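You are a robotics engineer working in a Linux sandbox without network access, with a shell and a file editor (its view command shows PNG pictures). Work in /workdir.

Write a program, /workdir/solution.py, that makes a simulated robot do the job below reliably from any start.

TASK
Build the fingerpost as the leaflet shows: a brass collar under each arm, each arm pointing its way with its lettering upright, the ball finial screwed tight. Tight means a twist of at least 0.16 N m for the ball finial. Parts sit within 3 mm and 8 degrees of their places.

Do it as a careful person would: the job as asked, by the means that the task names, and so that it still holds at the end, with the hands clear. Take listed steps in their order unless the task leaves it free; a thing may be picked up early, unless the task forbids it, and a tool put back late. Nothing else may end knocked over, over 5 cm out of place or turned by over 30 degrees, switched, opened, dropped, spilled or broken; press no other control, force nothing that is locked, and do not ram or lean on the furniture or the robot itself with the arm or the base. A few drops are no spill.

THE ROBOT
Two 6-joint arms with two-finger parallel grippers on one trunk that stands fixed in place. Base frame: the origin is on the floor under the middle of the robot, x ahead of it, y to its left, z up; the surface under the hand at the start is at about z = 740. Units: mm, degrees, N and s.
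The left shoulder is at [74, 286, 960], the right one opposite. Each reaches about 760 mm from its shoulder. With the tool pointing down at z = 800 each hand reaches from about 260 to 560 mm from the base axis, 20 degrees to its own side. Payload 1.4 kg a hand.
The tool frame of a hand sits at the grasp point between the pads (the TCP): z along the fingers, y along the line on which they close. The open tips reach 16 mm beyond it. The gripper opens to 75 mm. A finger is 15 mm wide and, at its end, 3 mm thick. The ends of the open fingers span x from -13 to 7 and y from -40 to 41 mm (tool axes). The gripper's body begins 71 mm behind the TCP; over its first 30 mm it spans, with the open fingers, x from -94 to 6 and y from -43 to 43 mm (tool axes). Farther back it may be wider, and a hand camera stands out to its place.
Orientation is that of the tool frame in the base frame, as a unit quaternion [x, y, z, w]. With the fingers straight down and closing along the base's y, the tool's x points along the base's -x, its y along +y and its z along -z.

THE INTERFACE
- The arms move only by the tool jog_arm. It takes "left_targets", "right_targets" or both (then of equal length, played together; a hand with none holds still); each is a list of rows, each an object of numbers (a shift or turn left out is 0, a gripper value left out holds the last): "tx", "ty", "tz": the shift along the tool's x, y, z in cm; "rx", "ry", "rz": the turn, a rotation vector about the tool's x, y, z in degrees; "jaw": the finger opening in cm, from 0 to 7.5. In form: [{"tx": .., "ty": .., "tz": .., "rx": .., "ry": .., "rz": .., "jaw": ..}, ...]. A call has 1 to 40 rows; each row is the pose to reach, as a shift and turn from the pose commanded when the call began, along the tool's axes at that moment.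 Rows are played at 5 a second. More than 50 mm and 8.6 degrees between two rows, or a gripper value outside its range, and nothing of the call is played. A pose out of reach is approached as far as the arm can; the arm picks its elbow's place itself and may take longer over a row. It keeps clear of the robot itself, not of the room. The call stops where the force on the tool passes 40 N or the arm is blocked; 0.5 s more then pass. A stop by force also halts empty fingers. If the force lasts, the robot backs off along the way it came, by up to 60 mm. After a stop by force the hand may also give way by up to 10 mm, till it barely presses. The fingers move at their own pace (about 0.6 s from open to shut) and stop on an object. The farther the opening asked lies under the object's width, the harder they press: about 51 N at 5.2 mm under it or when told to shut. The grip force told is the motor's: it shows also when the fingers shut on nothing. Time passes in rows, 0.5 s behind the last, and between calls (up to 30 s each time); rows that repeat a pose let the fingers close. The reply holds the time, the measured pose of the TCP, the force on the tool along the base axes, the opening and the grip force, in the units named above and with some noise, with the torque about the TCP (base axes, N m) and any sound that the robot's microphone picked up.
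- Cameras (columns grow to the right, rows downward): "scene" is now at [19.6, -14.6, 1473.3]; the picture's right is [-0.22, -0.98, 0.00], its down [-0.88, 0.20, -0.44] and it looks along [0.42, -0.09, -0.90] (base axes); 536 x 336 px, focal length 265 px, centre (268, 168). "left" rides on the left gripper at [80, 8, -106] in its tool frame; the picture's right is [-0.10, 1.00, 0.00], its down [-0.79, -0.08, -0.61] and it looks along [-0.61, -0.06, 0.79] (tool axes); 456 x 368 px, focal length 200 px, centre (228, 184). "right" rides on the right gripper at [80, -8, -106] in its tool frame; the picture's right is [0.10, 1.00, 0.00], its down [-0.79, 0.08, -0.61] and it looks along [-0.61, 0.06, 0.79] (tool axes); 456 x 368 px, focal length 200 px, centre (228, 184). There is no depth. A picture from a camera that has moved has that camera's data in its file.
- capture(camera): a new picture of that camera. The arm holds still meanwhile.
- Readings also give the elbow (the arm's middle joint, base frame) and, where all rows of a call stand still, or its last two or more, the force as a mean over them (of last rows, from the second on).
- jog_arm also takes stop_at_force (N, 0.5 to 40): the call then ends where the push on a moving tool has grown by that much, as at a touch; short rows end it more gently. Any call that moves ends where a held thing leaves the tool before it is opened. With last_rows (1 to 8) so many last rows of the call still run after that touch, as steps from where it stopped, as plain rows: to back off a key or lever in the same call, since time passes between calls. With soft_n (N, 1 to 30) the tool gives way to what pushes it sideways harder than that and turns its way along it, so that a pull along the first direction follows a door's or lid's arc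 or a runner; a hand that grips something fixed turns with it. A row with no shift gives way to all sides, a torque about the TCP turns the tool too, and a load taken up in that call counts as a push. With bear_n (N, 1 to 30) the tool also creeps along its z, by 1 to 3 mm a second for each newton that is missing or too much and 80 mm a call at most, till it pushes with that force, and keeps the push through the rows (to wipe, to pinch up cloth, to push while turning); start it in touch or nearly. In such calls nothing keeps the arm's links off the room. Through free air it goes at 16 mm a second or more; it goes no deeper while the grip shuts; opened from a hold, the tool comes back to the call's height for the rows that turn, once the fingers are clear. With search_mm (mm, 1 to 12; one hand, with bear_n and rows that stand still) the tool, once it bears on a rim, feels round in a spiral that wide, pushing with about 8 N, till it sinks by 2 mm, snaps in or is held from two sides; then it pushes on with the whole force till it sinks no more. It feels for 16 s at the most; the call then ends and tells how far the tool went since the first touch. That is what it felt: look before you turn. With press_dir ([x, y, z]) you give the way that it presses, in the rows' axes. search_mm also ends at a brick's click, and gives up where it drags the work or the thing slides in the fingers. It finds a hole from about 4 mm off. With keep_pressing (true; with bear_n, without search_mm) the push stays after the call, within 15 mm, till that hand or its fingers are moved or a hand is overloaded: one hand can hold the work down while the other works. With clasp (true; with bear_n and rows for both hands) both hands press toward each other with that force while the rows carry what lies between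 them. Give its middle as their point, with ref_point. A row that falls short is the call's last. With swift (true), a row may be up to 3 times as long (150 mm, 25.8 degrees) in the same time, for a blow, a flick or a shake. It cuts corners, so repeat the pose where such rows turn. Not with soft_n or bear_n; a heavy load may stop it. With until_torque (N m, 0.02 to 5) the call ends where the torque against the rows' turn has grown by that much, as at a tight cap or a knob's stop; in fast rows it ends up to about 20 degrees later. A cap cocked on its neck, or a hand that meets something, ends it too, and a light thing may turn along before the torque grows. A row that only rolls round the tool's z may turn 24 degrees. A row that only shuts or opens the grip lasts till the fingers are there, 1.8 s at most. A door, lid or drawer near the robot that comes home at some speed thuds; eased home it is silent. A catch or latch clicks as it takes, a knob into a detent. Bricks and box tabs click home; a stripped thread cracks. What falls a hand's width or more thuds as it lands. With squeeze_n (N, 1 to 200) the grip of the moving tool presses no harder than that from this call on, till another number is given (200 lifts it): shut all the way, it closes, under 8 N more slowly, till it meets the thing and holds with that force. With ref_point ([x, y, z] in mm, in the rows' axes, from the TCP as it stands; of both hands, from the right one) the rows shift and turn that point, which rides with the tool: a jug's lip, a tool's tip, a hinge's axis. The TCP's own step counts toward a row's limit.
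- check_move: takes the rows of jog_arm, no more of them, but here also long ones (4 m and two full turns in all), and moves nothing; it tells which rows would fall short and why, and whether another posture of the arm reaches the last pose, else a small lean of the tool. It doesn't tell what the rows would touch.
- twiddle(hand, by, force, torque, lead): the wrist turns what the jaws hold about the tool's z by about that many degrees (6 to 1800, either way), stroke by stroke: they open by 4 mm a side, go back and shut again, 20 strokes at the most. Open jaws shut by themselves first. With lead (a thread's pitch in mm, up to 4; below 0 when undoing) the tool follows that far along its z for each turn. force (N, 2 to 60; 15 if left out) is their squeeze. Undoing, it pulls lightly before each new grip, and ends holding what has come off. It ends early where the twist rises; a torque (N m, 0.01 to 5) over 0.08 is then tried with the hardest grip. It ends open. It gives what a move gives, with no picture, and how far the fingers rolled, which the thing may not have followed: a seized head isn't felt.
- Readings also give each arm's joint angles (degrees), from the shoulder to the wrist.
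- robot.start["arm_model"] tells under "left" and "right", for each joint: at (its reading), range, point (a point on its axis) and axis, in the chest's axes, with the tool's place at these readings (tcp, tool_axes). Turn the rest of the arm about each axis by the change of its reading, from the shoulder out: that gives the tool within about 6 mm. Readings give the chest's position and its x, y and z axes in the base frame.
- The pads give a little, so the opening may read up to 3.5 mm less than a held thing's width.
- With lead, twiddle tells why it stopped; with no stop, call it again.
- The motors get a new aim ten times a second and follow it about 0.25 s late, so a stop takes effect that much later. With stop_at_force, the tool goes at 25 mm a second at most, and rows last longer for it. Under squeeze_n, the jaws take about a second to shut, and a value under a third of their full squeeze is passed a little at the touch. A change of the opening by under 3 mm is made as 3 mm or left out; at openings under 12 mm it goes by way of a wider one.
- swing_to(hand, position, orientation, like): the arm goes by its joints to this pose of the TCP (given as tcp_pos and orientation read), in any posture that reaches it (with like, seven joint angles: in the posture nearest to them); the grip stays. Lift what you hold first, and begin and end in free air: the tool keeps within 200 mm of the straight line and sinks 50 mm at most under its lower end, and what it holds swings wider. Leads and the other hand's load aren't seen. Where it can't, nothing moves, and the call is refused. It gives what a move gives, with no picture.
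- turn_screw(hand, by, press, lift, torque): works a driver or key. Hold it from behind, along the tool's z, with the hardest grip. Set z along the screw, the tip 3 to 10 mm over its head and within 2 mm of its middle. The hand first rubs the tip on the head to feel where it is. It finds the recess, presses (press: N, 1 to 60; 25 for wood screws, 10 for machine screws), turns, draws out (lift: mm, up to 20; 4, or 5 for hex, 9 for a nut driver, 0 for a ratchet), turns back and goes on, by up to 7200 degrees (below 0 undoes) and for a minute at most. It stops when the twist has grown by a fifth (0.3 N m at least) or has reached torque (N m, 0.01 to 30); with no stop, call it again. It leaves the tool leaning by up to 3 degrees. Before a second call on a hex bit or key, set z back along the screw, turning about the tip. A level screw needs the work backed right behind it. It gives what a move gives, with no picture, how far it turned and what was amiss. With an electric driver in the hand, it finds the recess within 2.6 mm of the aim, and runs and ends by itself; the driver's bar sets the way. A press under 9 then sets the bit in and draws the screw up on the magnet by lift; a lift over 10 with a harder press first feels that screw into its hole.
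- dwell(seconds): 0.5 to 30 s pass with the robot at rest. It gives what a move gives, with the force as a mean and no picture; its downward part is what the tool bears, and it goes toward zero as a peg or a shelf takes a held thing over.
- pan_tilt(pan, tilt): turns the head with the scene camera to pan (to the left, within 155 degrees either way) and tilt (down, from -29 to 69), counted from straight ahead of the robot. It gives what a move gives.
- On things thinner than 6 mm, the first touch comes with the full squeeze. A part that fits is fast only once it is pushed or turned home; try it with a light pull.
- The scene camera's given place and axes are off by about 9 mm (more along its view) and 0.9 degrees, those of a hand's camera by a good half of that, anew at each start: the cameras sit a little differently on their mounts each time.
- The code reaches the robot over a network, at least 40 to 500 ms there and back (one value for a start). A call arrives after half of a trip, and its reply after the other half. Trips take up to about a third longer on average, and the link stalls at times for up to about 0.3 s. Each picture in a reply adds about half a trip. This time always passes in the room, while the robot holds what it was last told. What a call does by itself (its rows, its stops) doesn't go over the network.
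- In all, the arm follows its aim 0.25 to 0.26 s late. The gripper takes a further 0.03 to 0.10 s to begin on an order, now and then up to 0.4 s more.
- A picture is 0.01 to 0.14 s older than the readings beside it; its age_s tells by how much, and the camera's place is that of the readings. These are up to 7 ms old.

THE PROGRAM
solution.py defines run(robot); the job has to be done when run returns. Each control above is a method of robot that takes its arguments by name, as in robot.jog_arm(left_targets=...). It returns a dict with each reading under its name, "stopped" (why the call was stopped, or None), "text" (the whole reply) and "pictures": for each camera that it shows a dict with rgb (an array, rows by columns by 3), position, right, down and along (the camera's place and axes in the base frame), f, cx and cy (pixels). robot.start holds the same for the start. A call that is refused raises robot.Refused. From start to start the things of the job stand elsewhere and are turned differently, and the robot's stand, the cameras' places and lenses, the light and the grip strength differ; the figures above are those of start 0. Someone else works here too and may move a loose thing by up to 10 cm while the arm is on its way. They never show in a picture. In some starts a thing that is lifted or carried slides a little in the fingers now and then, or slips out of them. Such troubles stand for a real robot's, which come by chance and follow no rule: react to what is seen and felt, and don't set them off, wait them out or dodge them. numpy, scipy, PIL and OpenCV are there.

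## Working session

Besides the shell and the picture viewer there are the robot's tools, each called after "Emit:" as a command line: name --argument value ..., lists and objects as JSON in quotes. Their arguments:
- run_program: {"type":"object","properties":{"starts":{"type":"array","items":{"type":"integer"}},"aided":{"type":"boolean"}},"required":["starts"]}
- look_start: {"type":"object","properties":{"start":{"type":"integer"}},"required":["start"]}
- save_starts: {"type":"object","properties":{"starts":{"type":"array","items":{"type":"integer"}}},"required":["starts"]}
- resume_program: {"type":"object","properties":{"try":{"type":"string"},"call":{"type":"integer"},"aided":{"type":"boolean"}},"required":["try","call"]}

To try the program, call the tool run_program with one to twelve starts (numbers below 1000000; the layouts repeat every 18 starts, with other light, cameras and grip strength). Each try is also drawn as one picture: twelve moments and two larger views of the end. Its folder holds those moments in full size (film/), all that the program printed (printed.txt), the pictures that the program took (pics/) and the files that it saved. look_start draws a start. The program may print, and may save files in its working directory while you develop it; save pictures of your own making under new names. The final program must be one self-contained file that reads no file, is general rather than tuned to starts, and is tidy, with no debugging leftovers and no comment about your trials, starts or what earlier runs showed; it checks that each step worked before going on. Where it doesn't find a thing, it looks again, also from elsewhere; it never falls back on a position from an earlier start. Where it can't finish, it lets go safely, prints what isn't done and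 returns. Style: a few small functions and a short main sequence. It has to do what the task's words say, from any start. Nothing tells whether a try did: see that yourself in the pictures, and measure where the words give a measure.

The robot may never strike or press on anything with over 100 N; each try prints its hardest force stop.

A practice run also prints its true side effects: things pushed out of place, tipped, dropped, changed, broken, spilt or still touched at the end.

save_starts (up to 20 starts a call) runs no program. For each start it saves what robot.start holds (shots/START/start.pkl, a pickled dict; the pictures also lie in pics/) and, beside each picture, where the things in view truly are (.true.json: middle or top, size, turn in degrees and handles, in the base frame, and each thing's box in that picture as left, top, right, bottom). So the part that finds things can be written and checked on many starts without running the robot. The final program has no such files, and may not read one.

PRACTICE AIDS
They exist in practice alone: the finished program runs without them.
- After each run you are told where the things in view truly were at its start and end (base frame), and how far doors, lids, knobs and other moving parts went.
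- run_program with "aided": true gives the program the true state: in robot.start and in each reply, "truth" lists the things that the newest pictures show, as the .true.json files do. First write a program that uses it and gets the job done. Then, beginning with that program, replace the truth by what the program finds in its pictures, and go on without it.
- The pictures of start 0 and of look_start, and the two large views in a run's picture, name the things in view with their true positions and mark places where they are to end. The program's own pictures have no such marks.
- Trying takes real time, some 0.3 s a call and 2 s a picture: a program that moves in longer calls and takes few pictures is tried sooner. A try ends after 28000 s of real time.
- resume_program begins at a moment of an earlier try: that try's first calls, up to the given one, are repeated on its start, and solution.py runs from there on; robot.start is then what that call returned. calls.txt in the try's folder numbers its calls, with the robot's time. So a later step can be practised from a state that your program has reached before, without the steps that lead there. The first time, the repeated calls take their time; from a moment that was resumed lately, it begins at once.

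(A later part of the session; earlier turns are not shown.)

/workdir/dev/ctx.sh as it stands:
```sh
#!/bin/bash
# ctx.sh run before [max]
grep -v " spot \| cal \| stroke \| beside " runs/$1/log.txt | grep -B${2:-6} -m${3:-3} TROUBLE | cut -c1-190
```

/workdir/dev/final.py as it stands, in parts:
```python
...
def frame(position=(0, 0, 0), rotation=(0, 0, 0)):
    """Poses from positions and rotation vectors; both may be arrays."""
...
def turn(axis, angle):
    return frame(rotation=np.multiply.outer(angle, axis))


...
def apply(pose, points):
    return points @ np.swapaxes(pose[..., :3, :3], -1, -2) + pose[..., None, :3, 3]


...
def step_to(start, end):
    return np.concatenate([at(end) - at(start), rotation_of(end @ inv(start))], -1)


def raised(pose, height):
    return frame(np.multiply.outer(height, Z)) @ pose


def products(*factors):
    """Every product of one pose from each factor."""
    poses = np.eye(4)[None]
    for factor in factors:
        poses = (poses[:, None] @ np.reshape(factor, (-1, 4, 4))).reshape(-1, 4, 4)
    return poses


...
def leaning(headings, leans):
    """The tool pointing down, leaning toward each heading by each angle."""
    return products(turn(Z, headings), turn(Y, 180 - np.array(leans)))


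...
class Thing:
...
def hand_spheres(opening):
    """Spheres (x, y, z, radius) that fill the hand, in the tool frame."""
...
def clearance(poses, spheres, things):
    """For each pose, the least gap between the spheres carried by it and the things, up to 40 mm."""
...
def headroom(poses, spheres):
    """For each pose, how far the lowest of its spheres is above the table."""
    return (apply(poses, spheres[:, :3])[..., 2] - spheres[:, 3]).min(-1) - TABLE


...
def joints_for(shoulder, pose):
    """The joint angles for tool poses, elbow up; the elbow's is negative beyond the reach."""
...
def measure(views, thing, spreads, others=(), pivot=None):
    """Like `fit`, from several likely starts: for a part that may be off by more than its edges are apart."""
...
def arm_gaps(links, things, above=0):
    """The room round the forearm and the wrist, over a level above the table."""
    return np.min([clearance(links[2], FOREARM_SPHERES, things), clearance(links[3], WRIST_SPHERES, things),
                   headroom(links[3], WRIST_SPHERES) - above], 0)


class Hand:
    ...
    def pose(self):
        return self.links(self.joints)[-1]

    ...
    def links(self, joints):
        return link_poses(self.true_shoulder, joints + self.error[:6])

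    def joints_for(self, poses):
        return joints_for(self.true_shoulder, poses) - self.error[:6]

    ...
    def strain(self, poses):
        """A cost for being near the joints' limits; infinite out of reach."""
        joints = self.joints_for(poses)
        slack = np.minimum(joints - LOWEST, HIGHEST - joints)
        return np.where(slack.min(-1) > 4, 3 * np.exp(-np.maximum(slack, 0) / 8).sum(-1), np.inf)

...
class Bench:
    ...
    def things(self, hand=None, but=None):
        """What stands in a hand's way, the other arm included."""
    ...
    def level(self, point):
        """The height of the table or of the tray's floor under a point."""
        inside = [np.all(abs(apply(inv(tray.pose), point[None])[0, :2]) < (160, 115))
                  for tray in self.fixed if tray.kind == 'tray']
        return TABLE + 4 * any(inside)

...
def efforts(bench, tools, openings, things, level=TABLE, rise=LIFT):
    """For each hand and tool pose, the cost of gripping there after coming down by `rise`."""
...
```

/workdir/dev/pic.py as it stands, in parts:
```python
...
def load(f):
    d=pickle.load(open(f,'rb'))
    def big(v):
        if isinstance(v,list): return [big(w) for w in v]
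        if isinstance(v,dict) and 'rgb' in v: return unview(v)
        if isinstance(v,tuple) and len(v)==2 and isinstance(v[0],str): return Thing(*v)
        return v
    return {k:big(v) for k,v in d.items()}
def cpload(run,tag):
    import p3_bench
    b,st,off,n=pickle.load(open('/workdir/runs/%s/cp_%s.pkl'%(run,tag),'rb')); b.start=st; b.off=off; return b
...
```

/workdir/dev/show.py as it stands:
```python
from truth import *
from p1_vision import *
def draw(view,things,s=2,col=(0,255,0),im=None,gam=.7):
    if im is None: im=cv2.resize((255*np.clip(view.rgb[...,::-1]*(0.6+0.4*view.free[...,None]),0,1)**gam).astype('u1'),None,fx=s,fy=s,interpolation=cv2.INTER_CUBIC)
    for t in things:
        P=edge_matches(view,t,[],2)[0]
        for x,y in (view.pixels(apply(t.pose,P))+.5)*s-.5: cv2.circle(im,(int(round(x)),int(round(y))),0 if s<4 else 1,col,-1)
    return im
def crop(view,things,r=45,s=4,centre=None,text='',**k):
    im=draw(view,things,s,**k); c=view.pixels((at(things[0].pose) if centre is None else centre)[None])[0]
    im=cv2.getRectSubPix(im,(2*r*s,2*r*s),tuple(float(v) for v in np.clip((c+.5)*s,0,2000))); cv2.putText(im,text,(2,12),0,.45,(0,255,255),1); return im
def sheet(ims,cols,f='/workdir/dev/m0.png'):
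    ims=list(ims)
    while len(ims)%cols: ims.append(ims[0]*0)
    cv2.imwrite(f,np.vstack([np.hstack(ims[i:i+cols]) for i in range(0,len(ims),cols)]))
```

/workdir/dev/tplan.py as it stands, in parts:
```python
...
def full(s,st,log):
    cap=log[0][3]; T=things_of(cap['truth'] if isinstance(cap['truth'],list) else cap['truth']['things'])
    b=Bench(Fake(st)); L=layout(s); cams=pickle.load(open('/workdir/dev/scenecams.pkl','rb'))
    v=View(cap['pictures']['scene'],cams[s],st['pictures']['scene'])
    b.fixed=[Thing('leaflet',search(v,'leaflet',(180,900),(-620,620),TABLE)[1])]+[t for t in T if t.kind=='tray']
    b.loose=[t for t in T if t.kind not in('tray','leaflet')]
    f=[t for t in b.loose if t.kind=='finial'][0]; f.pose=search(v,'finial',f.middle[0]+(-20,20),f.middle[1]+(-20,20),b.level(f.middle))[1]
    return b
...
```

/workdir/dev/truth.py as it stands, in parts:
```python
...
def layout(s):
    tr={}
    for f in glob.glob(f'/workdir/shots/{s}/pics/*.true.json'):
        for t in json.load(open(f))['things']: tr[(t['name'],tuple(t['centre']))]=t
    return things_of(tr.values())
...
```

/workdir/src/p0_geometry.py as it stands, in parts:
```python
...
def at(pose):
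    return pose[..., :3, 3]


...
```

```bash
cd /workdir/dev; export OMP_NUM_THREADS=1; grep -v " spot \| cal \| stroke \| beside \|route" ../runs/035_start12/log.txt | awk '$1>=120 && $1<=330' | cut -c1-150 | grep -v "views\|base" | head -50; cat > t13.py <<'E'
from pic import *
import sys
ims=[]
for f in sys.argv[1:]:
    d=load('/workdir/runs/'+f); base,part,point=d['base'],d['part'],d['point']; V=d['views']
    others=[t for t in d['built'] if t.kind!=base.kind or norm(at(t.pose)-at(base.pose))>1]
    for v in V:
        s=Thing(base.kind,base.pose); measure([v],s,[3.5,3.5,2,.7,.7,3],others+[part],point); print(step_to(frame(point), s.pose @ inv(base.pose) @ frame(point)),at(v.pose)-point)
        v.pose=frame(point-apply(s.pose@inv(base.pose),point[None])[0])@v.pose
    p=Thing(part.kind,part.pose); sh=measure(V,p,[4,4,3,2.5,2.5,2.5],d['built'],point+22*Z)
    print(f,sh,step_to(part.pose,p.pose),[(t.kind,at(t.pose),t.pose[:3,2].round(3).tolist()) for t in d['truth'] if t.kind in(part.kind,'foot')],at(p.pose),p.pose[:3,2].round(3).tolist(),point)
    for v in V: ims.append(crop(v,[p,base],r=50,s=5,centre=point+12*Z,text=f[9:21],gam=.5))
sheet(ims,2)
E
python t13.py 035_start12/d/0169_align.pkl $(cd ../runs; ls 035_start12/d/*align.pkl | sed -n '5p')
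```

```text
 132  186s   part post 0.96 [ 0.9 -3.1 -1.2 -2.8  2.2  0.1] REL [2.6 1.8 1.6] true [  0.2   7.5 279.9] 
 139  194s   at rim [ 0.1 -0.8  1.9  0.1 -0.1 -0.1] [-5.1 -4.1  4. ] 
 140  198s   pressed [-1.8  0.2  2.2  1.9 -1.8  0.9] [-1.4 -0.7  1.8] 
 150  214s   part post 0.93 [-0.3 -0.1 -0.1 -0.1  0.1  0.3] REL [2.9 1.2 1.9] true [ -3.9   4.7 283.9] 
 157  222s   at rim [-0.9  1.1  2.1  0.3 -0.3  1.3] [ 1.2 -0.7  2.1] 
 158  225s   pressed [-2.8  0.9  1.9  1.7 -2.2  1.8] [-2.6 -1.9  2.5] 
 169  244s   part post 0.92 [-0.1 -0.1 -1.9 -0.   0.  -0.2] REL [3.4 1.8 0.8] true [ -3.9   0.8 284. ] 
 176  252s   at rim [-0.9 -0.1  0.5 -0.  -0.   2. ] [-0.5 -1.   0.1] 
 177  255s   pressed [-2.4 -1.4 -0.2  1.6 -1.9  2.3] [-1.3 -1.4  1. ] 
 188  273s   part post 0.95 [ 0.4 -0.3  0.3 -0.1 -0.3  0.3] REL [2.8 1.3 0.9] true [ -2.9   1.8 286. ] 
 195  282s   at rim [-0.5  0.4  0.5  0.4 -0.1  3.2] [0.1 0.8 0.7] 
 196  285s   pressed [-2.6 -0.3 -0.1  1.8 -1.6  3.9] [-4.9 -3.4  2.3] 
 207  303s   part post 0.95 [ 0.1  0.4  0.2 -0.1 -0.3  0.1] REL [2.6 1.6 0.8] true [ -3.9   1.8 286. ] 
 214  311s   at rim [-0.   0.4  1.   0.2 -0.2 -1.7] [ 0.1 -0.1  0.4] 
 215  314s   pressed [-1.9 -0.5  0.3  1.9 -2.  -0.9] [-3.1 -2.2  2.1] 
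 225  331s   part post 0.92 [-1.7  1.6  1.5  0.2  0.3  0.1] REL [2.6 2.2 2.1] true [ -3.9   1.8 285. ] 
 232  339s   at rim [-3.9  1.3  2.7  0.2 -0.5 -5.3] [-0.6 -1.5 -2. ] 
 233  342s   pressed [-5.2  1.8  2.3  2.1 -2.2 -5. ] [-0.6 -0.2  0.8] 
 244  362s   part post 0.95 [ 0.1 -0.4 -0.1 -0.1 -0.  -0. ] REL [2.  2.1 2.3] true [ -1.9   0.8 284. ] 
 251  370s   at rim [ 2.3 -0.9  1.5  0.2  0.3 -4. ] [-6.6 -5.1  3.3] 
 252  374s   pressed [ 0.7 -3.8  1.1  1.9 -0.1 -3.5] [-0.9 -3.9  2.5] 
 253  375s TROUBLE fit the post the post part does not go on 
 263  392s   put [-1.7  0.9 -0.8 -0.   0.1  0.1] [-4.8 -0.4  0.4] 
 273  409s follow foot 0.68 [-1.1  2.1  0.4 -0.6 -0.   1.6] ERR [-0.8 -2.3  0.4] 2.7
 281  432s   seat post 0.33 0.25 [11.2  1.6  4.3  0.1 -0.2 -0.5] ERR [-82.9 255.4 115.3] 90.0
 287  445s   seat post 0.45 0.25 [  1.7  -4.3 -12.5   0.1  -0.1   0.3] ERR [-92.6 249.5  98.5] 89.8
 293  457s locate foot 30 0.77 0.86 ERR [ 1.  -7.1 -0. ] 1.2
 298  467s locate post 30 0.66 0.98 ERR [-8.4 -3.   0.3] 178.6
 304  480s   stud [[0.67, 0.86], [0.47, 0.54]] [-13.8   1.5  -0.4   0.   -0.    0.2] ERR [-6.7 -2.9  0.3] 1.3
 304  480s plan post hand 0 cost 2.2 take 1.8/0.4 w 34 final [394.2  68.4 974. ] q [15. 69. 37. 87. -1. 11.] [ 34.  39. 107. -32. -50. -20.] 
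 309  486s pregrasp post 0.97 like 0.72 [ 4.5 -3.   0.1 -0.   0.  -0.4] ERR [-2.2 -5.2  0.4] 0.9
 313  492s   grip [ 1.1  0.5  0.2  0.1 -0.4 -0. ] [ 5.1  0.6 -1.7] 
 316  495s   lifted 11.4 [12.1  3.4 -2.8] 
 327  519s   part post 0.96 [ 0.  -2.5  1.2 -1.   2.1  0.7] REL [2.4 2.2 1. ] true [  1.   -1.2 285. ] 
[-1.6 -4.1 -0.6 -0.2  0.5 -0.6] [ 12.6 202.5  60. ]
[ 3.  -4.9  0.6 -0.3  0.1 -0.9] [-125.6   38.2  115. ]
035_start12/d/0169_align.pkl 0.9298245614035088 [ 0.1 -0.  -1.9 -0.1  0.1 -0.1] [('foot', array([395.,  68., 740.]), [0.0, 0.0, 1.0]), ('post', array([ 391.1,   68.8, 1024. ]), [0.001, 0.017, 1.0])] [ 394.    70.6 1024.8] [0.009, -0.009, 1.0] [393.6  71.1 784. ]
[-1.1 -4.2 -0.6 -0.2  0.5 -0.8] [  8.2 201.8  56.2]
[ 1.3 -4.3  2.  -0.7  0.6 -0.4] [-126.4   34.7  115.2]
035_start12/d/0207_align.pkl 0.9360730593607306 [-0.9  0.8  1.4 -0.1 -0.3  0.1] [('foot', array([395.,  68., 740.]), [0.0, 0.0, 1.0]), ('post', array([ 391.1,   69.8, 1026. ]), [0.001, 0.017, 1.0])] [ 391.9   71.8 1028.1] [-0.004, -0.006, 1.0] [393.6  71.1 784. ]
```

View /workdir/dev/m0.png

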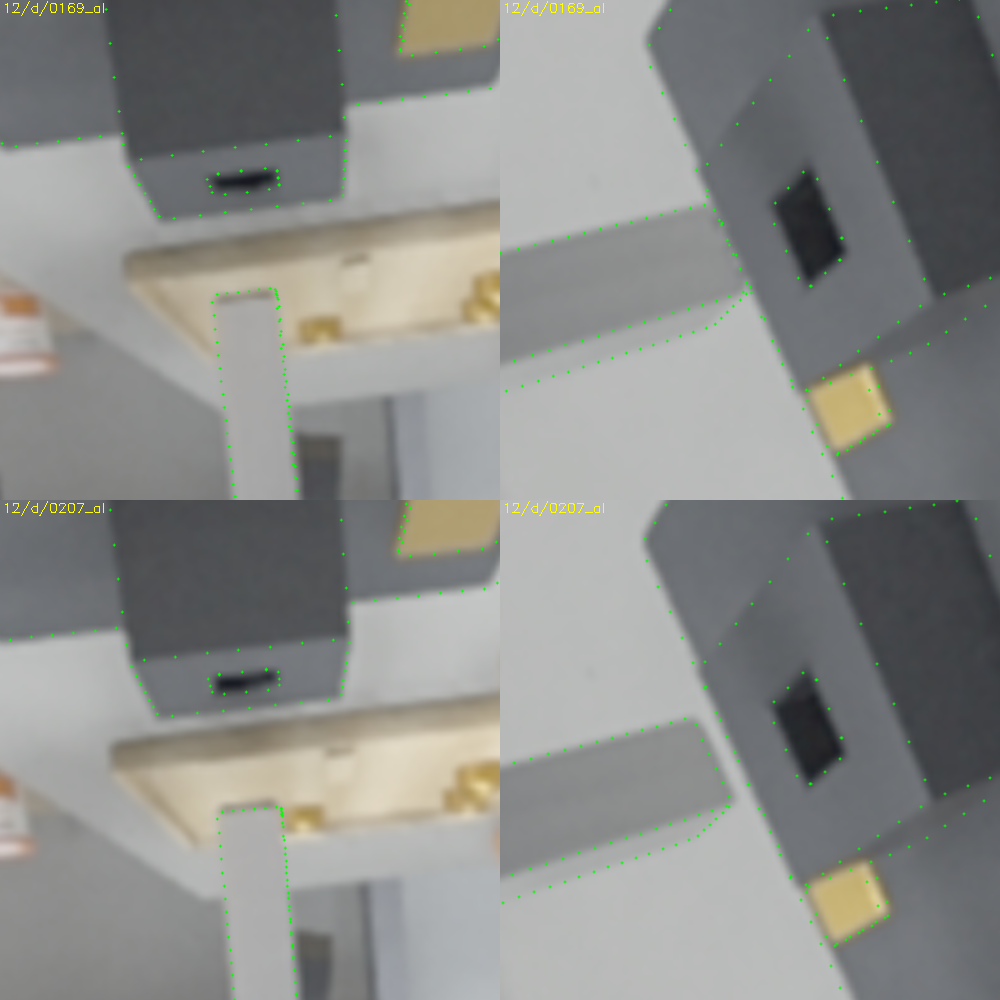

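```bash
cd /workdir; grep -h "fall short\|out of reach" runs/03*/log.txt runs/02*/log.txt | sed -E 's/^ *\[[0-9]+\] //; s/row [0-9, ]+//g; s/[0-9]+\.[0-9] mm and ([0-9]+)\.[0-9]/N mm \1/' | cut -c1-170 | sed -E 's/ 1[0-9][0-9] deg| 2[0-9][0-9] deg/ BIG deg/' | sort | uniq -c | sort -rn | head -20; bash dev/ctx.sh 035_start4 7 4 | grep -v route; grep -B8 -A2 "^ 982" runs/035_start4/log.txt | cut -c1-170
```

```text
     29 right hand would fall short: (: joint 6 at its end (1 is at the shoulder); short by N mm BIG degrees; another posture of the arm reaches the last pose)
     23 left hand would fall short: (: joint 6 at its end (1 is at the shoulder); short by N mm BIG degrees; another posture of the arm reaches the last pose)
     20 left hand out of reach, approached as far as the arm can: (: the arm would meet the robot's body; short by N mm 0 degrees)
     18 left hand would fall short: (: joint 4 at its end (1 is at the shoulder); short by N mm BIG degrees; another posture of the arm reaches the last pose)
     16 left hand out of reach, approached as far as the arm can: (: the arm would meet the robot's body; short by N mm 1 degrees)
      7 left hand out of reach, approached as far as the arm can: (: the arm would meet the other arm; short by N mm 0 degrees)
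      1 right hand would fall short: (: joint 4 at its end (1 is at the shoulder); short by N mm BIG degrees; another posture of the arm reaches the last pose)
      1 right hand out of reach, approached as far as the arm can: (: the arm would meet the other arm; short by N mm 5 degrees)
      1 right hand out of reach, approached as far as the arm can: (: the arm would meet the other arm; short by N mm 2 degrees)
      1 left hand would fall short: (: joint 6 at its end (1 is at the shoulder); short by N mm BIG degrees; another posture of the arm reaches the last po
 388  574s locate green 30 0.79 0.69 ERR [ 3.8 -2.3 -0.8] 0.4
 391  578s   read green 0.67 -0.10 ERR [ 3.5 -2.3 -0.6] 0.4
 394  581s   read green 0.49 -0.05 ERR [ 4.5 -0.2  3. ] 0.7
 394  581s plan green hand 1 cost 14.4 take 2.2/1.8 w 48 stage [474. 165. 752.] q [-29.  74.  37.  53. -33.  91.] [-10.  20. 128. -26.  27.  30.] 
 399  595s pregrasp green 0.44 like 0.23 [ 5.8 -0.5  0.1 -0.  -0.1  0.1] ERR [ 9.7 -2.9 -0.7] 0.3
 399  595s TROUBLE fit the green arm the green part is not where it was 
--
 427  656s locate green 130 0.78 0.57 ERR [ 4.9  1.9 -1. ] 0.7
 434  676s locate green 30 0.81 0.71 ERR [ 4.6 -1.1 -1.4] 0.4
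 437  680s   read green 0.61 -0.05 ERR [ 6.5 -3.9 -4.6] 0.8
 440  684s   read green 0.45 -0.05 ERR [ 5.9 -0.3  2.9] 0.8
 440  684s plan green hand 1 cost 14.3 take 2.0/1.5 w 48 stage [534.  85. 752.] q [-26.  75.  35.  53. -35.  95.] [-12.  45.  83.  18.  51.  64.] 
 445  697s pregrasp green 0.48 like 0.23 [ 5.4  0.1  0.1  0.  -0.1 -0.6] ERR [ 9.5 -0.8 -1.3] 0.8
 445  697s TROUBLE fit the green arm the green part is not where it was 
      [453] right hand would fall short: row 34, 35, 36, 37 (row 34: joint 6 at its end (1 is at the shoulder); short by 6.0 mm and 155.0 degrees; another posture of the arm reaches the last
      [454] right hand would fall short: row 28, 29, 30, 31, 32, 33, 34 (row 28: joint 6 at its end (1 is at the shoulder); short by 9.0 mm and 148.0 degrees; another posture of the arm reac
      [455] right hand would fall short: row 15, 16, 17, 18, 19, 20 (row 15: joint 4 at its end (1 is at the shoulder); short by 47.0 mm and 284.0 degrees; another posture of the arm reaches
 455  709s TROUBLE fit the green arm no free way for the right arm 
--
 496  811s locate green 130 0.07 0.71 ERR [ 20.2 499.2  58. ] 90.2
 503  830s locate green 30 0.17 0.23 ERR [-372.9  105.4    0. ] 161.8
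 503  830s locate green 130 0.17 0.2 ERR [-359.9   23.5   -1. ] 72.6
 510  850s locate green 30 0.17 0.14 ERR [-377.    14.1    0. ] 54.8
 510  850s locate green 130 0.17 0.15 ERR [-376.9   14.3    0. ] 54.9
 517  868s locate green 30 0.1 0.14 ERR [-364.3  -17.6    0. ] 139.9
 517  868s locate green 130 0.08 0.19 ERR [-307.9  -57.7   -1. ] 151.7
 521  875s TROUBLE fit the green arm no green part in sight 
 945 1700s   stroke 30.4 [-0.05, 0.07, 0.06] [5.1 4.7 2.6] [ 0.9 -1.4 -0.6 -0.1  0.   0. ] 
 950 1717s   stroke 30.4 [0.1, -0.02, 0.08] [-3.2 -6.8  0. ] [-0.4 -1.  -1.5  0.2  0.4 -0.1] 
 955 1735s   stroke 30.8 [0.06, -0.03, 0.09] [-1.4 -5.2  0.8] [ 1.  -0.6 -2.   0.4  0.6  0.4] 
 960 1752s   stroke 30.4 [0.07, -0.05, 0.07] [-4.1 -6.5 -1.5] [ 0.3 -1.1 -1.3  0.  -0.1  0.2] 
 965 1769s   stroke 30.4 [0.0, 0.01, 0.12] [ 0.9 -1.4  0.2] [ 0.4 -1.7 -1.1  0.   0.3  0.7] 
 970 1787s   stroke 30.4 [0.0, 0.01, 0.2] [-2.1 -4.9  0.9] [ 0.2 -1.4 -1.6 -0.1  0.4  0.6] 
 975 1804s   stroke 29.6 [0.06, 0.03, 0.33] [-2.6 -8.8 -0.6] [ 5.2 -2.6 -2.1 -0.5 -0.7  0.3] 
      [982] stopped in row 20 (right hand): the held thing left the tool; the commanded pose is now the measured one
 982 1822s TROUBLE screw the finial tight stopped in row 20 (right hand): the held thing left the tool; the commanded pose is now the measured one 
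 984 1826s     route 25 28 2 [30.3 40. ] 
 988 1833s spot foot 0.78 [386.1   0.2 740. ] 
```

```bash
cd /workdir; grep -B9 -A3 "^ 797" runs/035_start1/log.txt | cut -c1-170; grep -B7 "^ 600" runs/035_start9/log.txt | cut -c1-170; grep -B6 -A3 "^ 145" runs/035_start6/log.txt | cut -c1-170
```

```text
 775 1285s   pressed [ 0.1 -1.9 -8.7 -0.7 -0.  -0.2] [-4.5  4.9 -4.8] 
 778 1291s   lowered [ 0.2 -0.5  3.2 -0.5 -0.1 -0. ] [ 1.1 -1.6  0.6] 
 780 1294s     route 25 10 2 [21.6 40. ] 
 783 1298s   seat white 0.88 0.88 [-1.1 -1.6  1.6 -0.3 -0.4 -0.1] ERR [-0.3 -4.3  1.3] 0.6
 783 1298s CHECKPOINT 2 cpu 152 
 788 1309s locate finial 30 0.81 0.95 ERR [-1.2 -2.  -0.3]
 788 1309s plan finial hand 0 cost 7.5 take 1.5/0.2 w 54 stage [ 487.9 -117.9  766. ] q [ 22.  80.  29.  50.  38. -98.] [ 12.  40.  95.  21. -45. -87.] 
 788 1309s     route 25 1 2 [40.  20.6] 
 793 1327s pregrasp finial 0.91 like 0.84 [ 0.1 -1.1  0.5 -0.  -0.   0.7] ERR [-1.  -3.1  0.2]
 797 1332s   grip [ -2.9  -1.8 -13.5   1.1   0.1  -0.6] [-6.4 -2.4 12.2] 
 797 1332s TROUBLE screw the finial tight the fingers do not get round the finial part 
      [804] MOVED ball finial (array([ 660., -219.,  755.]), -79.0, 82) -> (array([ 657., -239.,  755.]), -152.0, 81)
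 804 1344s spot foot 0.65 [385.   -0.9 740. ] 
 804 1344s TROUBLE screw the finial tight no place to look from 
 579  806s   part white 0.91 [-0.8  1.1 -0.1 -0.8 -0.   0.2] REL [ 1.3 -0.3  0.4] true [-2.   0.2 34. ] 
 586  813s   at rim [-0.8 -0.8 -1.4  0.1  0.2  0. ] [ 5.  -6.   2.4] 
 587  816s   pressed [ -1.1   0.3 -11.4   0.1   0.2  -0.1] [-4.5  7.  -4.6] 
 590  822s   lowered [-0.  -0.6  3.  -0.1 -0.1 -0.1] [ 0.9 -1.6  0. ] 
 592  824s     route 25 14 2 [24.8 40. ] 
 595  829s   seat white 0.88 0.76 [-1.6 -2.4 -0.  -0.2 -0.9 -0.8] ERR [-0.7 -3.9  0.8] 1.1
 595  829s CHECKPOINT 2 cpu 99 
 600  839s locate finial 30 0.79 0.96 ERR [ 3.7  1.  -0.1]
 600  839s TROUBLE screw the finial tight no way to take the finial part 
 137  173s CHECKPOINT 12 cpu 32 
 140  178s locate collar 30 0.89 0.96 ERR [-2.2 -0.4  0.1]
 140  178s   beside rests 0.76 
 140  178s   beside collar 0.41 ERR [ 2.6  4.6 -1. ]
 140  178s   beside collar 0.94 ERR [-1.7 -1.  -0.9]
 140  178s plan collar hand 0 cost 0.5 take 0.0/0.0 w 48 final [389.3  -0.3 930.4] q [-9. 36. 99. 17. 17. 31.] [46. 20. 77. 55. 14. 27.] 
 145  183s pregrasp collar 0.32 like -0.05 [ 5.5 -2.3  0.6 -0.  -0.   0.1] ERR [-53.7 -19.6   0.7]
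 145  183s TROUBLE fit the collar under the blue arm the collar part is not where it was 
 151  190s spot foot 0.74 [391.9   0.5 740. ] 
 155  197s follow foot 0.86 [-0.1  2.9 -0.7  0.  -0.3  0.5] ERR [-0.9  1.2 -0.2] 0.4
 160  205s spot blue 0.28 [541.3 287.3 756. ] 
```

```bash
cd /workdir/dev; export OMP_NUM_THREADS=1; grep -l "robot's body\|other arm" ../runs/0[23]*/log.txt; ls ../runs/035_start4/pics | awk -F_ '$1>=386 && $1<=400'; ls ../runs/035_start4/d | awk -F_ '$1>=386 && $1<=400'; ls ../runs/035_start1/d | tail -3; cat > t15.py <<'E'
from pic import *
import sys
ims=[]
for f in sys.argv[1:]:
    d=load('/workdir/runs/'+f); t=d['thing']
    ims.append(cv2.resize(draw(d['view'],[t],2,gam=.6),None,fx=.7,fy=.7,interpolation=cv2.INTER_AREA))
sheet(ims,2)
E
python t15.py 035_start4/d/0391_read.pkl 035_start4/d/0394_read.pkl 035_start4/d/0399_pregrasp.pkl 035_start1/d/0793_pregrasp.pkl
```

```text
../runs/031_start16/log.txt
../runs/031_start5/log.txt
388_right.json
388_right.png
394_right.json
394_right.png
0391_read.pkl
0394_read.pkl
0399_pregrasp.pkl
0767_align.pkl
0783_seat.pkl
0793_pregrasp.pkl
```

View /workdir/dev/m0.png

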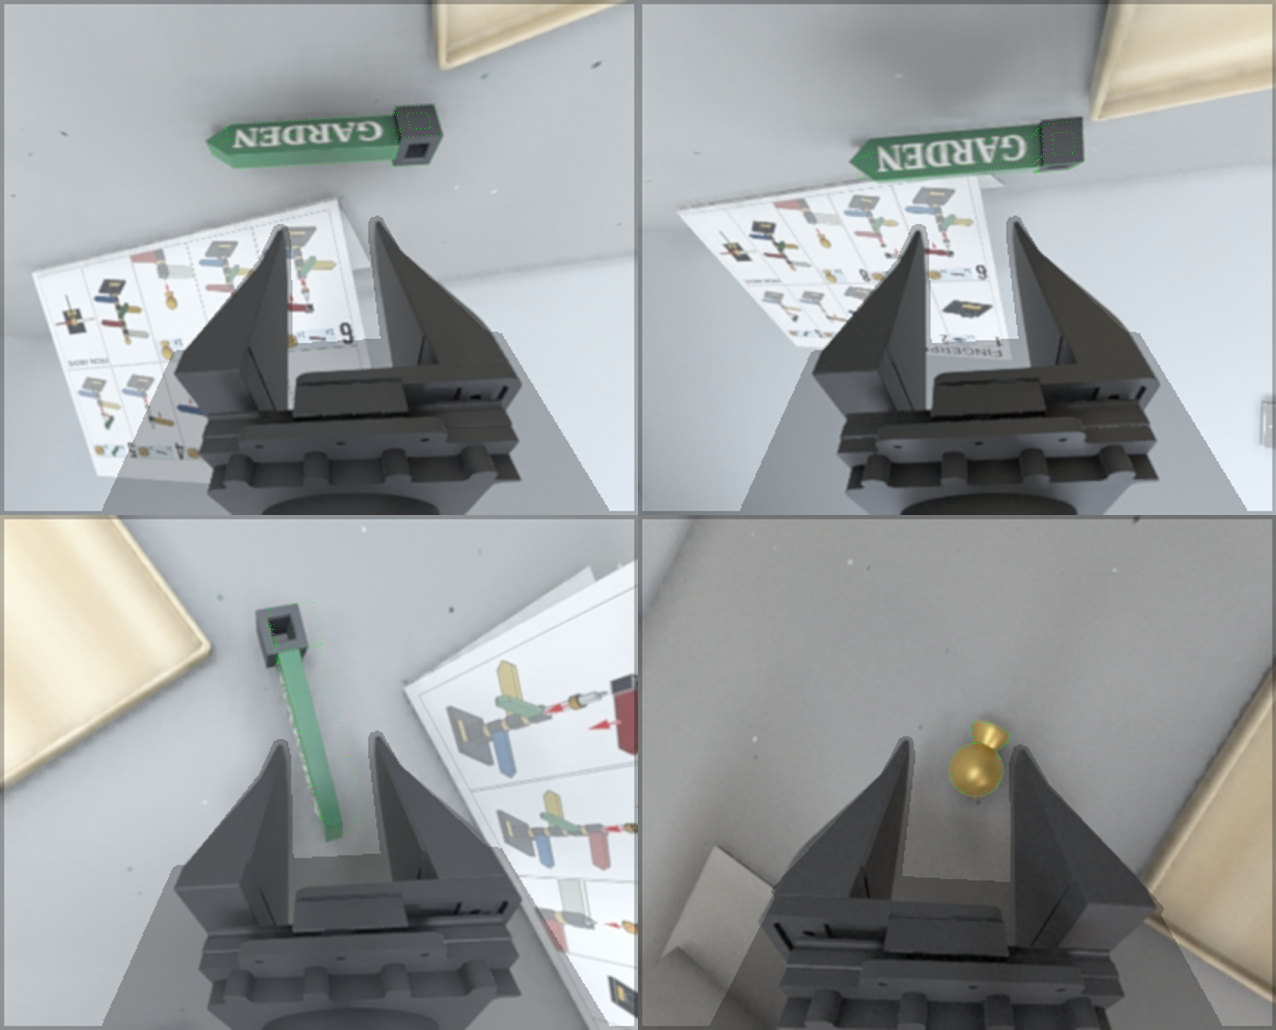

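```bash
cd /workdir/dev; export OMP_NUM_THREADS=1; python truth.py | cut -c1-120; grep MOVED ../runs/035_start9/log.txt | cut -c1-160; cat > t16.py <<'E'
from pic import *
import builtins; builtins.dbg=print
from p7_main import *
b=cpload('035_start9',2); t=[x for x in b.loose if x.kind=='finial'][0]
t.pose=[u for u in layout(9) if u.kind=='finial'][0].pose
print(t.pose,b.level(t.middle),[(x.kind,at(x.pose)) for x in b.fixed])
h=b.right
T=products(frame(at(t.pose)),leaning(HEADINGS,range(0,90,3)),turn(Z,range(-180,180,15)),frame(-X-6*Z))
s=h.strain(T); s2=h.strain(raised(T,45)); ok=np.isfinite(s+s2); print(ok.sum())
lean=np.degrees(np.arccos(-T[:,2,2])); print(np.unique(lean[ok].round()))
e=efforts(b,T,np.full(len(T),54),b.things(but=t),b.level(t.middle))[0]; print(np.isfinite(e).sum(),np.sort(e)[:5])
for i in np.argsort(s+s2)[:8]: print(h.joints_for(T[i]),lean[i],s[i],e[i],headroom(T[i],hand_spheres(54)),arm_gaps(h.links(h.joints_for(T[i][None])),b.things(but=t),5),clearance(T[i][None],hand_spheres(54),b.things(but=t)))
E
python t16.py
```

```text
0 foot (417,-120,15) green (616,303,59) fin (510,-479,-41) leaf (605,-87,-8) trays (388,-405,0) (379,270,-4) collars (49
1 foot (416,42,-104) green (508,284,95) fin (664,-218,-169) leaf (601,137,3) trays (388,-305,0) (382,377,-4) collars
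2 foot (470,-65,-42) green (597,352,-64) fin (525,-473,161) leaf (624,-196,2) trays (386,-403,0) (388,265,0) collars (40
3 foot (513,-17,66) green fin (622,-439,-4) leaf trays (479,344,1) (488,-355,0) collars (403,-134) (631,-177)
4 foot (441,95,-62) green (643,221,-108) fin (571,-440,-91) leaf trays (438,-355,0) (442,342,3) collars (438,-193) (507,
5 foot (446,21,-79) green (603,263,-151) fin (579,-341,-100) leaf trays (388,-305,0) (387,369,0) collars (543,-173)
6 foot (520,-58,167) green (688,203,26) fin (758,-327,97) leaf trays (485,-395,-2) (483,229,0) collars
7 foot (479,17,-116) green (672,295,-18) fin (566,-395,40) leaf trays (438,-305,0) (438,365,0) collars (450,-175) (540,-
8 foot (442,-6,-4) green (620,259,26) fin (586,-271,166) leaf trays (383,302,-1) (388,-355,0) collars (461,-185)
9 foot (512,-38,-143) green (694,328,26) fin leaf trays (488,315,0) (488,-355,0) collars (551,-167) (632,-220)
10 foot (374,92,-148) green (685,383,9) fin (748,-256,40) leaf trays (438,-355,0) (438,315,0) collars (457,-183)
11 foot (523,-6,52) green (680,253,-136) fin leaf trays (488,-305,0) (481,354,0) collars (452,-123) (636,-172)
12 foot (586,40,-28) green (602,494,-85) fin (685,-183,6) leaf trays (492,424,5) (488,-255,0) collars (402,-52) (485,-95
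13 foot (533,153,43) green (685,469,136) fin (626,-347,87) leaf trays (488,-255,0) (484,382,4) collars (464,-85)
14 foot (527,150,-177) green (755,394,-106) fin (646,-278,-177) leaf trays (479,435,0) (505,-246,4) collars (513,-57)
15 foot (515,24,87) green (708,486,102) fin (667,-163,-30) leaf trays (435,-265,1) (440,425,-4) collars (374,-80)
16 foot (462,-4,-102) green (546,323,75) fin (590,-337,-46) leaf trays (456,-258,3) (433,419,-10) collars (334,-37) (537
17 foot (529,-65,-40) green (637,189,-95) fin (638,-308,-134) leaf trays (436,266,1) (438,-405,0) collars (430,-193) (51
      [92] MOVED iron signpost foot (array([512., -38., 762.]), -53.0, 0) -> (array([386.,   1., 762.]), 0.0, 0)Traceback (most recent call last):
  File "/workdir/dev/t16.py", line 5, in <module>
    t.pose=[u for u in layout(9) if u.kind=='finial'][0].pose
           ~~~~~~~~~~~~~~~~~~~~~~~~~~~~~~~~~~~~~~~~~~^^^
IndexError: list index out of range
```

```bash
cd /workdir/dev; export OMP_NUM_THREADS=1; grep "finial" ../runs/035_start9/printed.txt ../runs/035_start9/log.txt | head -5 | cut -c1-200; ls ../runs/035_start9 ../runs/035_start9/pics | tail -22 | tr '\n' ' '; sed -i "s/^t.pose=.*/print(at(t.pose)); t.pose=frame((779,-312,756))@turn(Z,30)@turn(Y,81)/" t16.py; python t16.py
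```

```text
../runs/035_start9/printed.txt:screw the finial tight: no way to take the finial part
../runs/035_start9/printed.txt:screw the finial tight: no place to look from
../runs/035_start9/printed.txt:screw the finial tight: no place to look from
../runs/035_start9/printed.txt:screw the finial tight: no place to look from
../runs/035_start9/printed.txt:screw the finial tight: no place to look from
608_left.json 608_left.png 613_left.json 613_left.png 627_right.json 627_right.png 630_right.json 630_right.png 647_left.json 647_left.png 652_right.json 652_right.png 656_scene.json 656_scene.png 658_scene.json 658_scene.png 660_scene.json 660_scene.png 662_scene.json 662_scene.png 664_scene.json 664_scene.png [ 779.  -306.6  759. ]
[[   0.1   -0.5    0.9  779. ]
 [   0.1    0.9    0.5 -312. ]
 [  -1.     0.     0.2  756. ]
 [   0.     0.     0.     1. ]] 740.0 [('leaflet', array([738.7,  64.9, 740. ])), ('tray', array([ 483.7, -347.3,  738.9])), ('tray', array([490.8, 313.2, 738.9])), ('rests', array([ 477.2, -284.1,  740.7]))]
779
[45. 48. 51. 54. 57. 60. 63. 66. 69. 72. 75. 78. 81. 84. 87.]
0 [inf inf inf inf inf]
[ -1.6  78.9  49.3 -21.8 -14.6 -63.1] 72.0 0.10589081418307739 inf -13.53032734901501 [40.] [12.7]
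[ -0.4  78.4  48.1 -20.2  15.1  51.8] 72.0 0.10509781727039219 inf -25.769339282029364 [40.] [7.5]
[ -2.2  78.5  47.8 -19.8 -15.2 -48.3] 72.0 0.10630744859082422 inf -25.769339282029364 [40.] [5.7]
[ -1.5  78.1  47.9 -16.5 -14.2 -63.8] 69.0 0.10489227709771798 inf -13.457329311880017 [40.] [12.8]
[ -1.   78.9  49.4 -22.1  14.4  66.6] 72.0 0.10748780574132241 inf -13.53032734901501 [40.] [19.7]
[ -0.3  79.4  49.3 -25.5  15.4  51.1] 75.0 0.10928617853440596 inf -32.72071490877636 [40.] [11.8]
[ -2.4  79.4  49.1 -25.1 -15.6 -47.4] 75.0 0.11028750209806537 inf -32.72071490877636 [40.] [10.3]
[ -1.1  78.1  48.  -16.8  14.1  67.3] 69.0 0.10650422885991681 inf -13.457329311880017 [40.] [19.8]
```

```bash
cd /workdir/dev; export OMP_NUM_THREADS=1; cat > t16.py <<'E'
from pic import *
import builtins; builtins.dbg=print
from p7_main import *
b=cpload('035_start9',2); t=[x for x in b.loose if x.kind=='finial'][0]
print([j['range'] for j in b.start['arm_model']['right']['joints']] if 'joints' in b.start['arm_model']['right'] else b.start['arm_model']['right'])
h=b.right; N=400000; R=np.random.default_rng(0)
for x in (760,779,795,810):
  c=np.array([x,-312,756]); par=R.uniform([-50,20,-118,3,0],[50,70,118,14,7],(N,5))
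  T=frame(c+np.outer(par[:,4],Z))@turn(Z,par[:,0])@turn(Y,180-par[:,1])@turn(Z,par[:,2])@frame(-X-np.outer(par[:,3],Z))
  q=h.joints_for(T); ok=(q[:,2]>8)&(np.minimum(q-LOWEST,HIGHEST-q)[:,[0,1,3,4,5]].min(1)>3); T,q,par=T[ok],q[ok],par[ok]
  for op in (54,44):
    w=hand_spheres(op); body=headroom(T,w[w[:,3]>=5]); tips=headroom(T,w[w[:,3]<5]); m=np.minimum(body,tips+5)
    for lo,hmax in ((18,.5),(18,7),(8,7)):
        k=np.flatnonzero((q[:,2]>lo)&(par[:,4]<hmax)); i=k[m[k].argmax()] if len(k) else None
        print(x,op,lo,hmax,(m[k]>5).sum(),(par[i],q[i],body[i].round(1),tips[i].round(1)) if i else '')
E
python t16.py
```

```text
{'at': [27.78, 10.06, 0.0, 96.76, 72.91, 89.69, 27.64], 'range': [[-148.0, 173.0], [-88.0, 118.0], [0.0, 0.0], [2.0, 175.0], [-88.0, 88.0], [2.0, 178.0], [-118.0, 118.0]], 'point': [[60.0, -300.0, -40.9], [77.7, -290.7, 0.0], [77.7, -290.7, 0.0], [118.5, -269.1, 259.9], [341.3, -151.7, 246.5], [376.6, -133.2, 172.7], [341.7, -151.3, 137.2]], 'axis': [[0.0, 0.0, 1.0], [-0.4662, 0.8847, 0.0], [0.0, 0.0, 0.0], [-0.4662, 0.8847, 0.0], [-0.4662, 0.8847, 0.0], [-0.8847, -0.4661, -0.0047], [0.0017, 0.007, -1.0]], 'slides': [False, False, False, False, False, False, False], 'tcp': [297.9, -150.5, 6.1], 'tool_axes': [[-1.0, -0.0026, -0.0017], [-0.0026, 1.0, 0.007], [0.0017, 0.007, -1.0]]}
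760 54 18 0.5 172 (array([-5.4, 49.8,  0.5, 14. ,  0.2]), array([-0.3, 78.6, 24.5, 24.9,  5. ,  6. ]), np.float64(17.0), np.float64(11.3))
760 54 18 7 7328 (array([-7. , 48.8,  2.9, 13.6,  6.8]), array([-0.2, 79.7, 20. , 29.3,  6.2,  9.7]), np.float64(25.9), np.float64(16.8))
760 54 8 7 9941 (array([-6.4, 47.2,  1.1, 13.3,  6.8]), array([-0.2, 84.2,  9.9, 36.5,  5.7,  7.5]), np.float64(30.1), np.float64(17.4))
760 44 18 0.5 284 (array([-5.4, 49.8,  0.5, 14. ,  0.2]), array([-0.3, 78.6, 24.5, 24.9,  5. ,  6. ]), np.float64(17.0), np.float64(11.4))
760 44 18 7 15718 (array([-7. , 48.8,  2.9, 13.6,  6.8]), array([-0.2, 79.7, 20. , 29.3,  6.2,  9.7]), np.float64(25.9), np.float64(17.0))
760 44 8 7 19922 (array([-6.4, 47.2,  1.1, 13.3,  6.8]), array([-0.2, 84.2,  9.9, 36.5,  5.7,  7.5]), np.float64(30.1), np.float64(17.5))
779 54 18 0.5 7 (array([  4.2,  53.8, -18.7,  12. ,   0.3]), array([ -0.7,  83.3,  18.2,  22.5,  -2.8, -19.4]), np.float64(7.1), np.float64(3.0))
779 54 18 7 1176 (array([  6.7,  53.6, -21.7,  13.6,   6.6]), array([ -1. ,  81.3,  20.7,  22.3,  -5. , -24. ]), np.float64(15.6), np.float64(9.2))
779 54 8 7 2201 (array([-13.2,  52.4,  15.9,  13.6,   6.6]), array([ 0.2, 85.8, 10.2, 30. , 11.7, 26.4]), np.float64(17.2), np.float64(11.5))
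779 44 18 0.5 26 (array([-14.4,  53.4,  24.4,  12.7,   0.4]), array([-0.1, 83.2, 18.1, 23.8, 12.6, 35.3]), np.float64(10.6), np.float64(3.3))
779 44 18 7 4795 (array([  6.7,  53.6, -21.7,  13.6,   6.6]), array([ -1. ,  81.3,  20.7,  22.3,  -5. , -24. ]), np.float64(15.6), np.float64(10.7))
779 44 8 7 6982 (array([-13.2,  52.4,  15.9,  13.6,   6.6]), array([ 0.2, 85.8, 10.2, 30. , 11.7, 26.4]), np.float64(17.2), np.float64(12.5))
795 54 18 0.5 0 (array([-10.9,  58.6,  35.5,  12.9,   0.1]), array([-1.3, 83.7, 22.1, 13.6,  9.4, 42.8]), np.float64(2.6), np.float64(-3.0))
795 54 18 7 95 (array([ 11.4,  57.5, -34.4,  13.7,   6.3]), array([ -1.3,  83.9,  19.2,  17.8,  -9.5, -39.1]), np.float64(11.5), np.float64(4.1))
795 54 8 7 229 (array([  8.6,  56.7, -30.6,  12.2,   7. ]), array([ -0.9,  86.8,  12.4,  22.2,  -6.7, -33.6]), np.float64(11.1), np.float64(5.3))
795 44 18 0.5 0 (array([-4.5, 58.8, 38. , 13.8,  0. ]), array([-2.9, 83.6, 22.7, 12.6,  2.5, 41. ]), np.float64(4.2), np.float64(-0.8))
795 44 18 7 1293 (array([ 11.4,  57.5, -34.4,  13.7,   6.3]), array([ -1.3,  83.9,  19.2,  17.8,  -9.5, -39.1]), np.float64(11.5), np.float64(6.5))
795 44 8 7 2012 (array([ 11.4,  57.5, -34.4,  13.7,   6.3]), array([ -1.3,  83.9,  19.2,  17.8,  -9.5, -39.1]), np.float64(11.5), np.float64(6.5))
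810 54 18 0.5 0 (array([-19.7,  61.8,  52.4,  13.4,   0.1]), array([ 0.3, 87.4, 18.6, 11.4, 18.6, 64.3]), np.float64(6.2), np.float64(-7.9))
810 54 18 7 0 (array([  4.4,  62.7, -48.4,  13.8,   7. ]), array([  1. ,  86. ,  20.6,   8.4,  -1.9, -47.7]), np.float64(9.6), np.float64(-0.1))
810 54 8 7 7 (array([-18.9,  61.1,  43. ,  13.9,   7. ]), array([ 0.4, 88.6, 12.7, 16.7, 18. , 54.9]), np.float64(9.2), np.float64(1.7))
810 44 18 0.5 0 (array([  0.1,  57. , 115.3,  13.9,   0.5]), array([ -5.3,  87.4,  24.2,   9.2,  -3.3, 114.5]), np.float64(2.5), np.float64(-4.2))
810 44 18 7 189 (array([  4.4,  62.7, -48.4,  13.8,   7. ]), array([  1. ,  86. ,  20.6,   8.4,  -1.9, -47.7]), np.float64(9.6), np.float64(3.3))
810 44 8 7 417 (array([-18.9,  61.1,  43. ,  13.9,   7. ]), array([ 0.4, 88.6, 12.7, 16.7, 18. , 54.9]), np.float64(9.2), np.float64(4.7))
```

```bash
cd /workdir/dev; export OMP_NUM_THREADS=1; grep -v " spot [^p]\| cal \| stroke \| beside \|route" ../runs/035_start7/log.txt | awk '$1>=100 && $1<=220 || /MOVED/' | cut -c1-170 | head -40; ls ../runs/035_start7/pics | grep png | awk -F_ '$1>=110 && $1<=260' | tr '\n' ' '
```

```text
      [90] MOVED iron signpost foot (array([479.,  17., 762.]), -26.0, 0) -> (array([386.,  -1., 762.]), -1.0, 0)
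 104  140s pregrasp post 0.89 like 0.70 [-5.2 -0.5  0.4 -0.1  0.1 -0. ] ERR [ 0.3 -2.   0.4] 0.3
 106  143s   grip [ 0.2  0.1 -0.8 -0.   0.   0.2] [ 0.2 -1.2  0.8] 
 109  146s   lifted 11.6 [ 0.1  0.5 -3.2] 
 111  149s TROUBLE fit the post stopped in row 5 (right hand): the held thing left the tool; the commanded pose is now the measured one 
      [118] MOVED square post (array([ 438., -240.,  758.]), 90.0, 90) -> (array([ 437., -182.,  757.]), 84.0, 85)
      [118] MOVED ball finial (array([ 570., -392.,  759.]), 131.0, 82) -> (array([ 574., -388.,  759.]), 67.0, 80)
 122  165s follow foot 0.87 [ 0.4  1.  -0.5 -0.1 -0.  -0. ] ERR [ 1.1 -1.4 -0.6] 0.5
 127  173s spot post 0.26 [ 538.5 -202.1  758. ] 
 130  186s   seat post 0.27 0.25 [ 1.1 -3.8 -6.4 -0.  -0.1 -0.1] ERR [-48.9 175.1 105.5] 85.0
 135  197s   seat post 0.41 0.25 [-0.  -7.1  2.9  0.1  0.   0.5] ERR [-50.2 172.  114.8] 84.9
 141  210s locate foot 30 0.68 0.89 ERR [ 2.1 -2.5  0.1] 0.6
 144  214s locate post 30 0.65 0.51 ERR [ 15.7  -1.4 -11. ] 5.0
 144  214s locate post 130 0.47 0.45 ERR [  2.7   0.  -11. ] 175.0
 148  221s spot post 0.26 [ 331.3 -172.4  758. ] 
 151  234s locate post 30 0.68 0.43 ERR [  5.7   2.2 -11. ] 174.9
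 151  234s locate post 130 0.48 0.43 ERR [ -6.1   3.2 -11. ] 174.9
 155  241s spot post 0.21 [ 224.3 -187.1  758. ] 
 158  253s locate post 30 0.21 0.23 ERR [-203.4  122.7  -11. ] 96.3
 158  253s locate post 130 0.21 0.23 ERR [-203.3  112.9  -11. ] 83.7
 162  260s spot post 0.21 [ 222.3 -202.6  758. ] 
 165  273s locate post 30 0.2 0.27 ERR [-203.6   98.5  -11. ] 96.3
 165  273s locate post 130 0.2 0.31 ERR [-203.6  109.8  -11. ] 96.2
 169  281s spot post 0.2 [ 221.3 -428.5  758. ] 
 172  293s locate post 30 0.18 0.6 ERR [-201.4 -122.5  -11. ] 96.6
 172  293s locate post 130 0.19 0.58 ERR [-201.7  -46.8  -11. ] 96.1
 176  300s spot post 0.19 [ 221.4 -434.   758. ] 
 179  311s locate post 30 0.21 0.59 ERR [-200.9 -118.5  -11. ] 96.3
 179  311s locate post 130 0.21 0.59 ERR [-201.  -142.7  -11. ] 96.5
 183  316s spot post 0.19 [227.1  83.5 758. ] 
 183  316s TROUBLE fit the post no post part in sight 
 189  333s follow foot 0.88 [-1.3  1.4 -0.5  0.1  0.2  0.1] ERR [ 0.8 -1.1 -0.3] 0.6
 194  341s spot post 0.26 [ 331.7 -172.4  758. ] 
 197  355s   seat post 0.36 0.25 [ -6.    0.9 -15.3   0.   -0.   -0.2] ERR [-55.6 179.5  96.8] 85.3
 202  366s   seat post 0.33 0.25 [ 3.6  4.4  3.2  0.  -0.  -0.9] ERR [-46.1 183.  115.3] 85.3
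 207  377s locate foot 30 0.74 0.89 ERR [-0.2 -2.4  0.1] 0.5
 210  380s locate post 30 0.38 0.97 ERR [ 20.6  -6.9 -11.7] 5.1
 216  391s   stud [[0.44, 0.54], [0.59, 0.4]] [-5.   1.  -0.4  0.   0.   0.3] ERR [  5.1  -5.6 -12. ] 5.0
 216  391s TROUBLE fit the post no way to take the post part 
110_right.png 114_right.png 117_right.png 123_right.png 139_scene.png 143_right.png 149_scene.png 153_right.png 159_left.png 166_right.png 169_right.png 174_scene.png 178_right.png 182_scene.png 185_right.png 190_scene.png 193_right.png 198_scene.png 201_right.png 206_scene.png 209_right.png 214_scene.png 216_scene.png 220_right.png 225_scene.png 228_right.png 234_left.png 239_right.png 243_right.png 246_right.png 249_right.png 253_scene.png 256_right.png 260_scene.png 
```

```bash
cd /workdir/dev; python - <<'E'
import cv2,numpy as np
R='/workdir/runs/035_start7/pics/'
a=cv2.resize(cv2.imread(R+'139_scene.png'),None,fx=1.7,fy=1.7,interpolation=cv2.INTER_CUBIC)
b=np.hstack([cv2.imread(R+f) for f in('169_right.png','178_right.png')])
a=cv2.resize(a,(912,a.shape[0])); cv2.imwrite('m0.png',np.vstack([a,b]))
E
```

```text
(no output)
```

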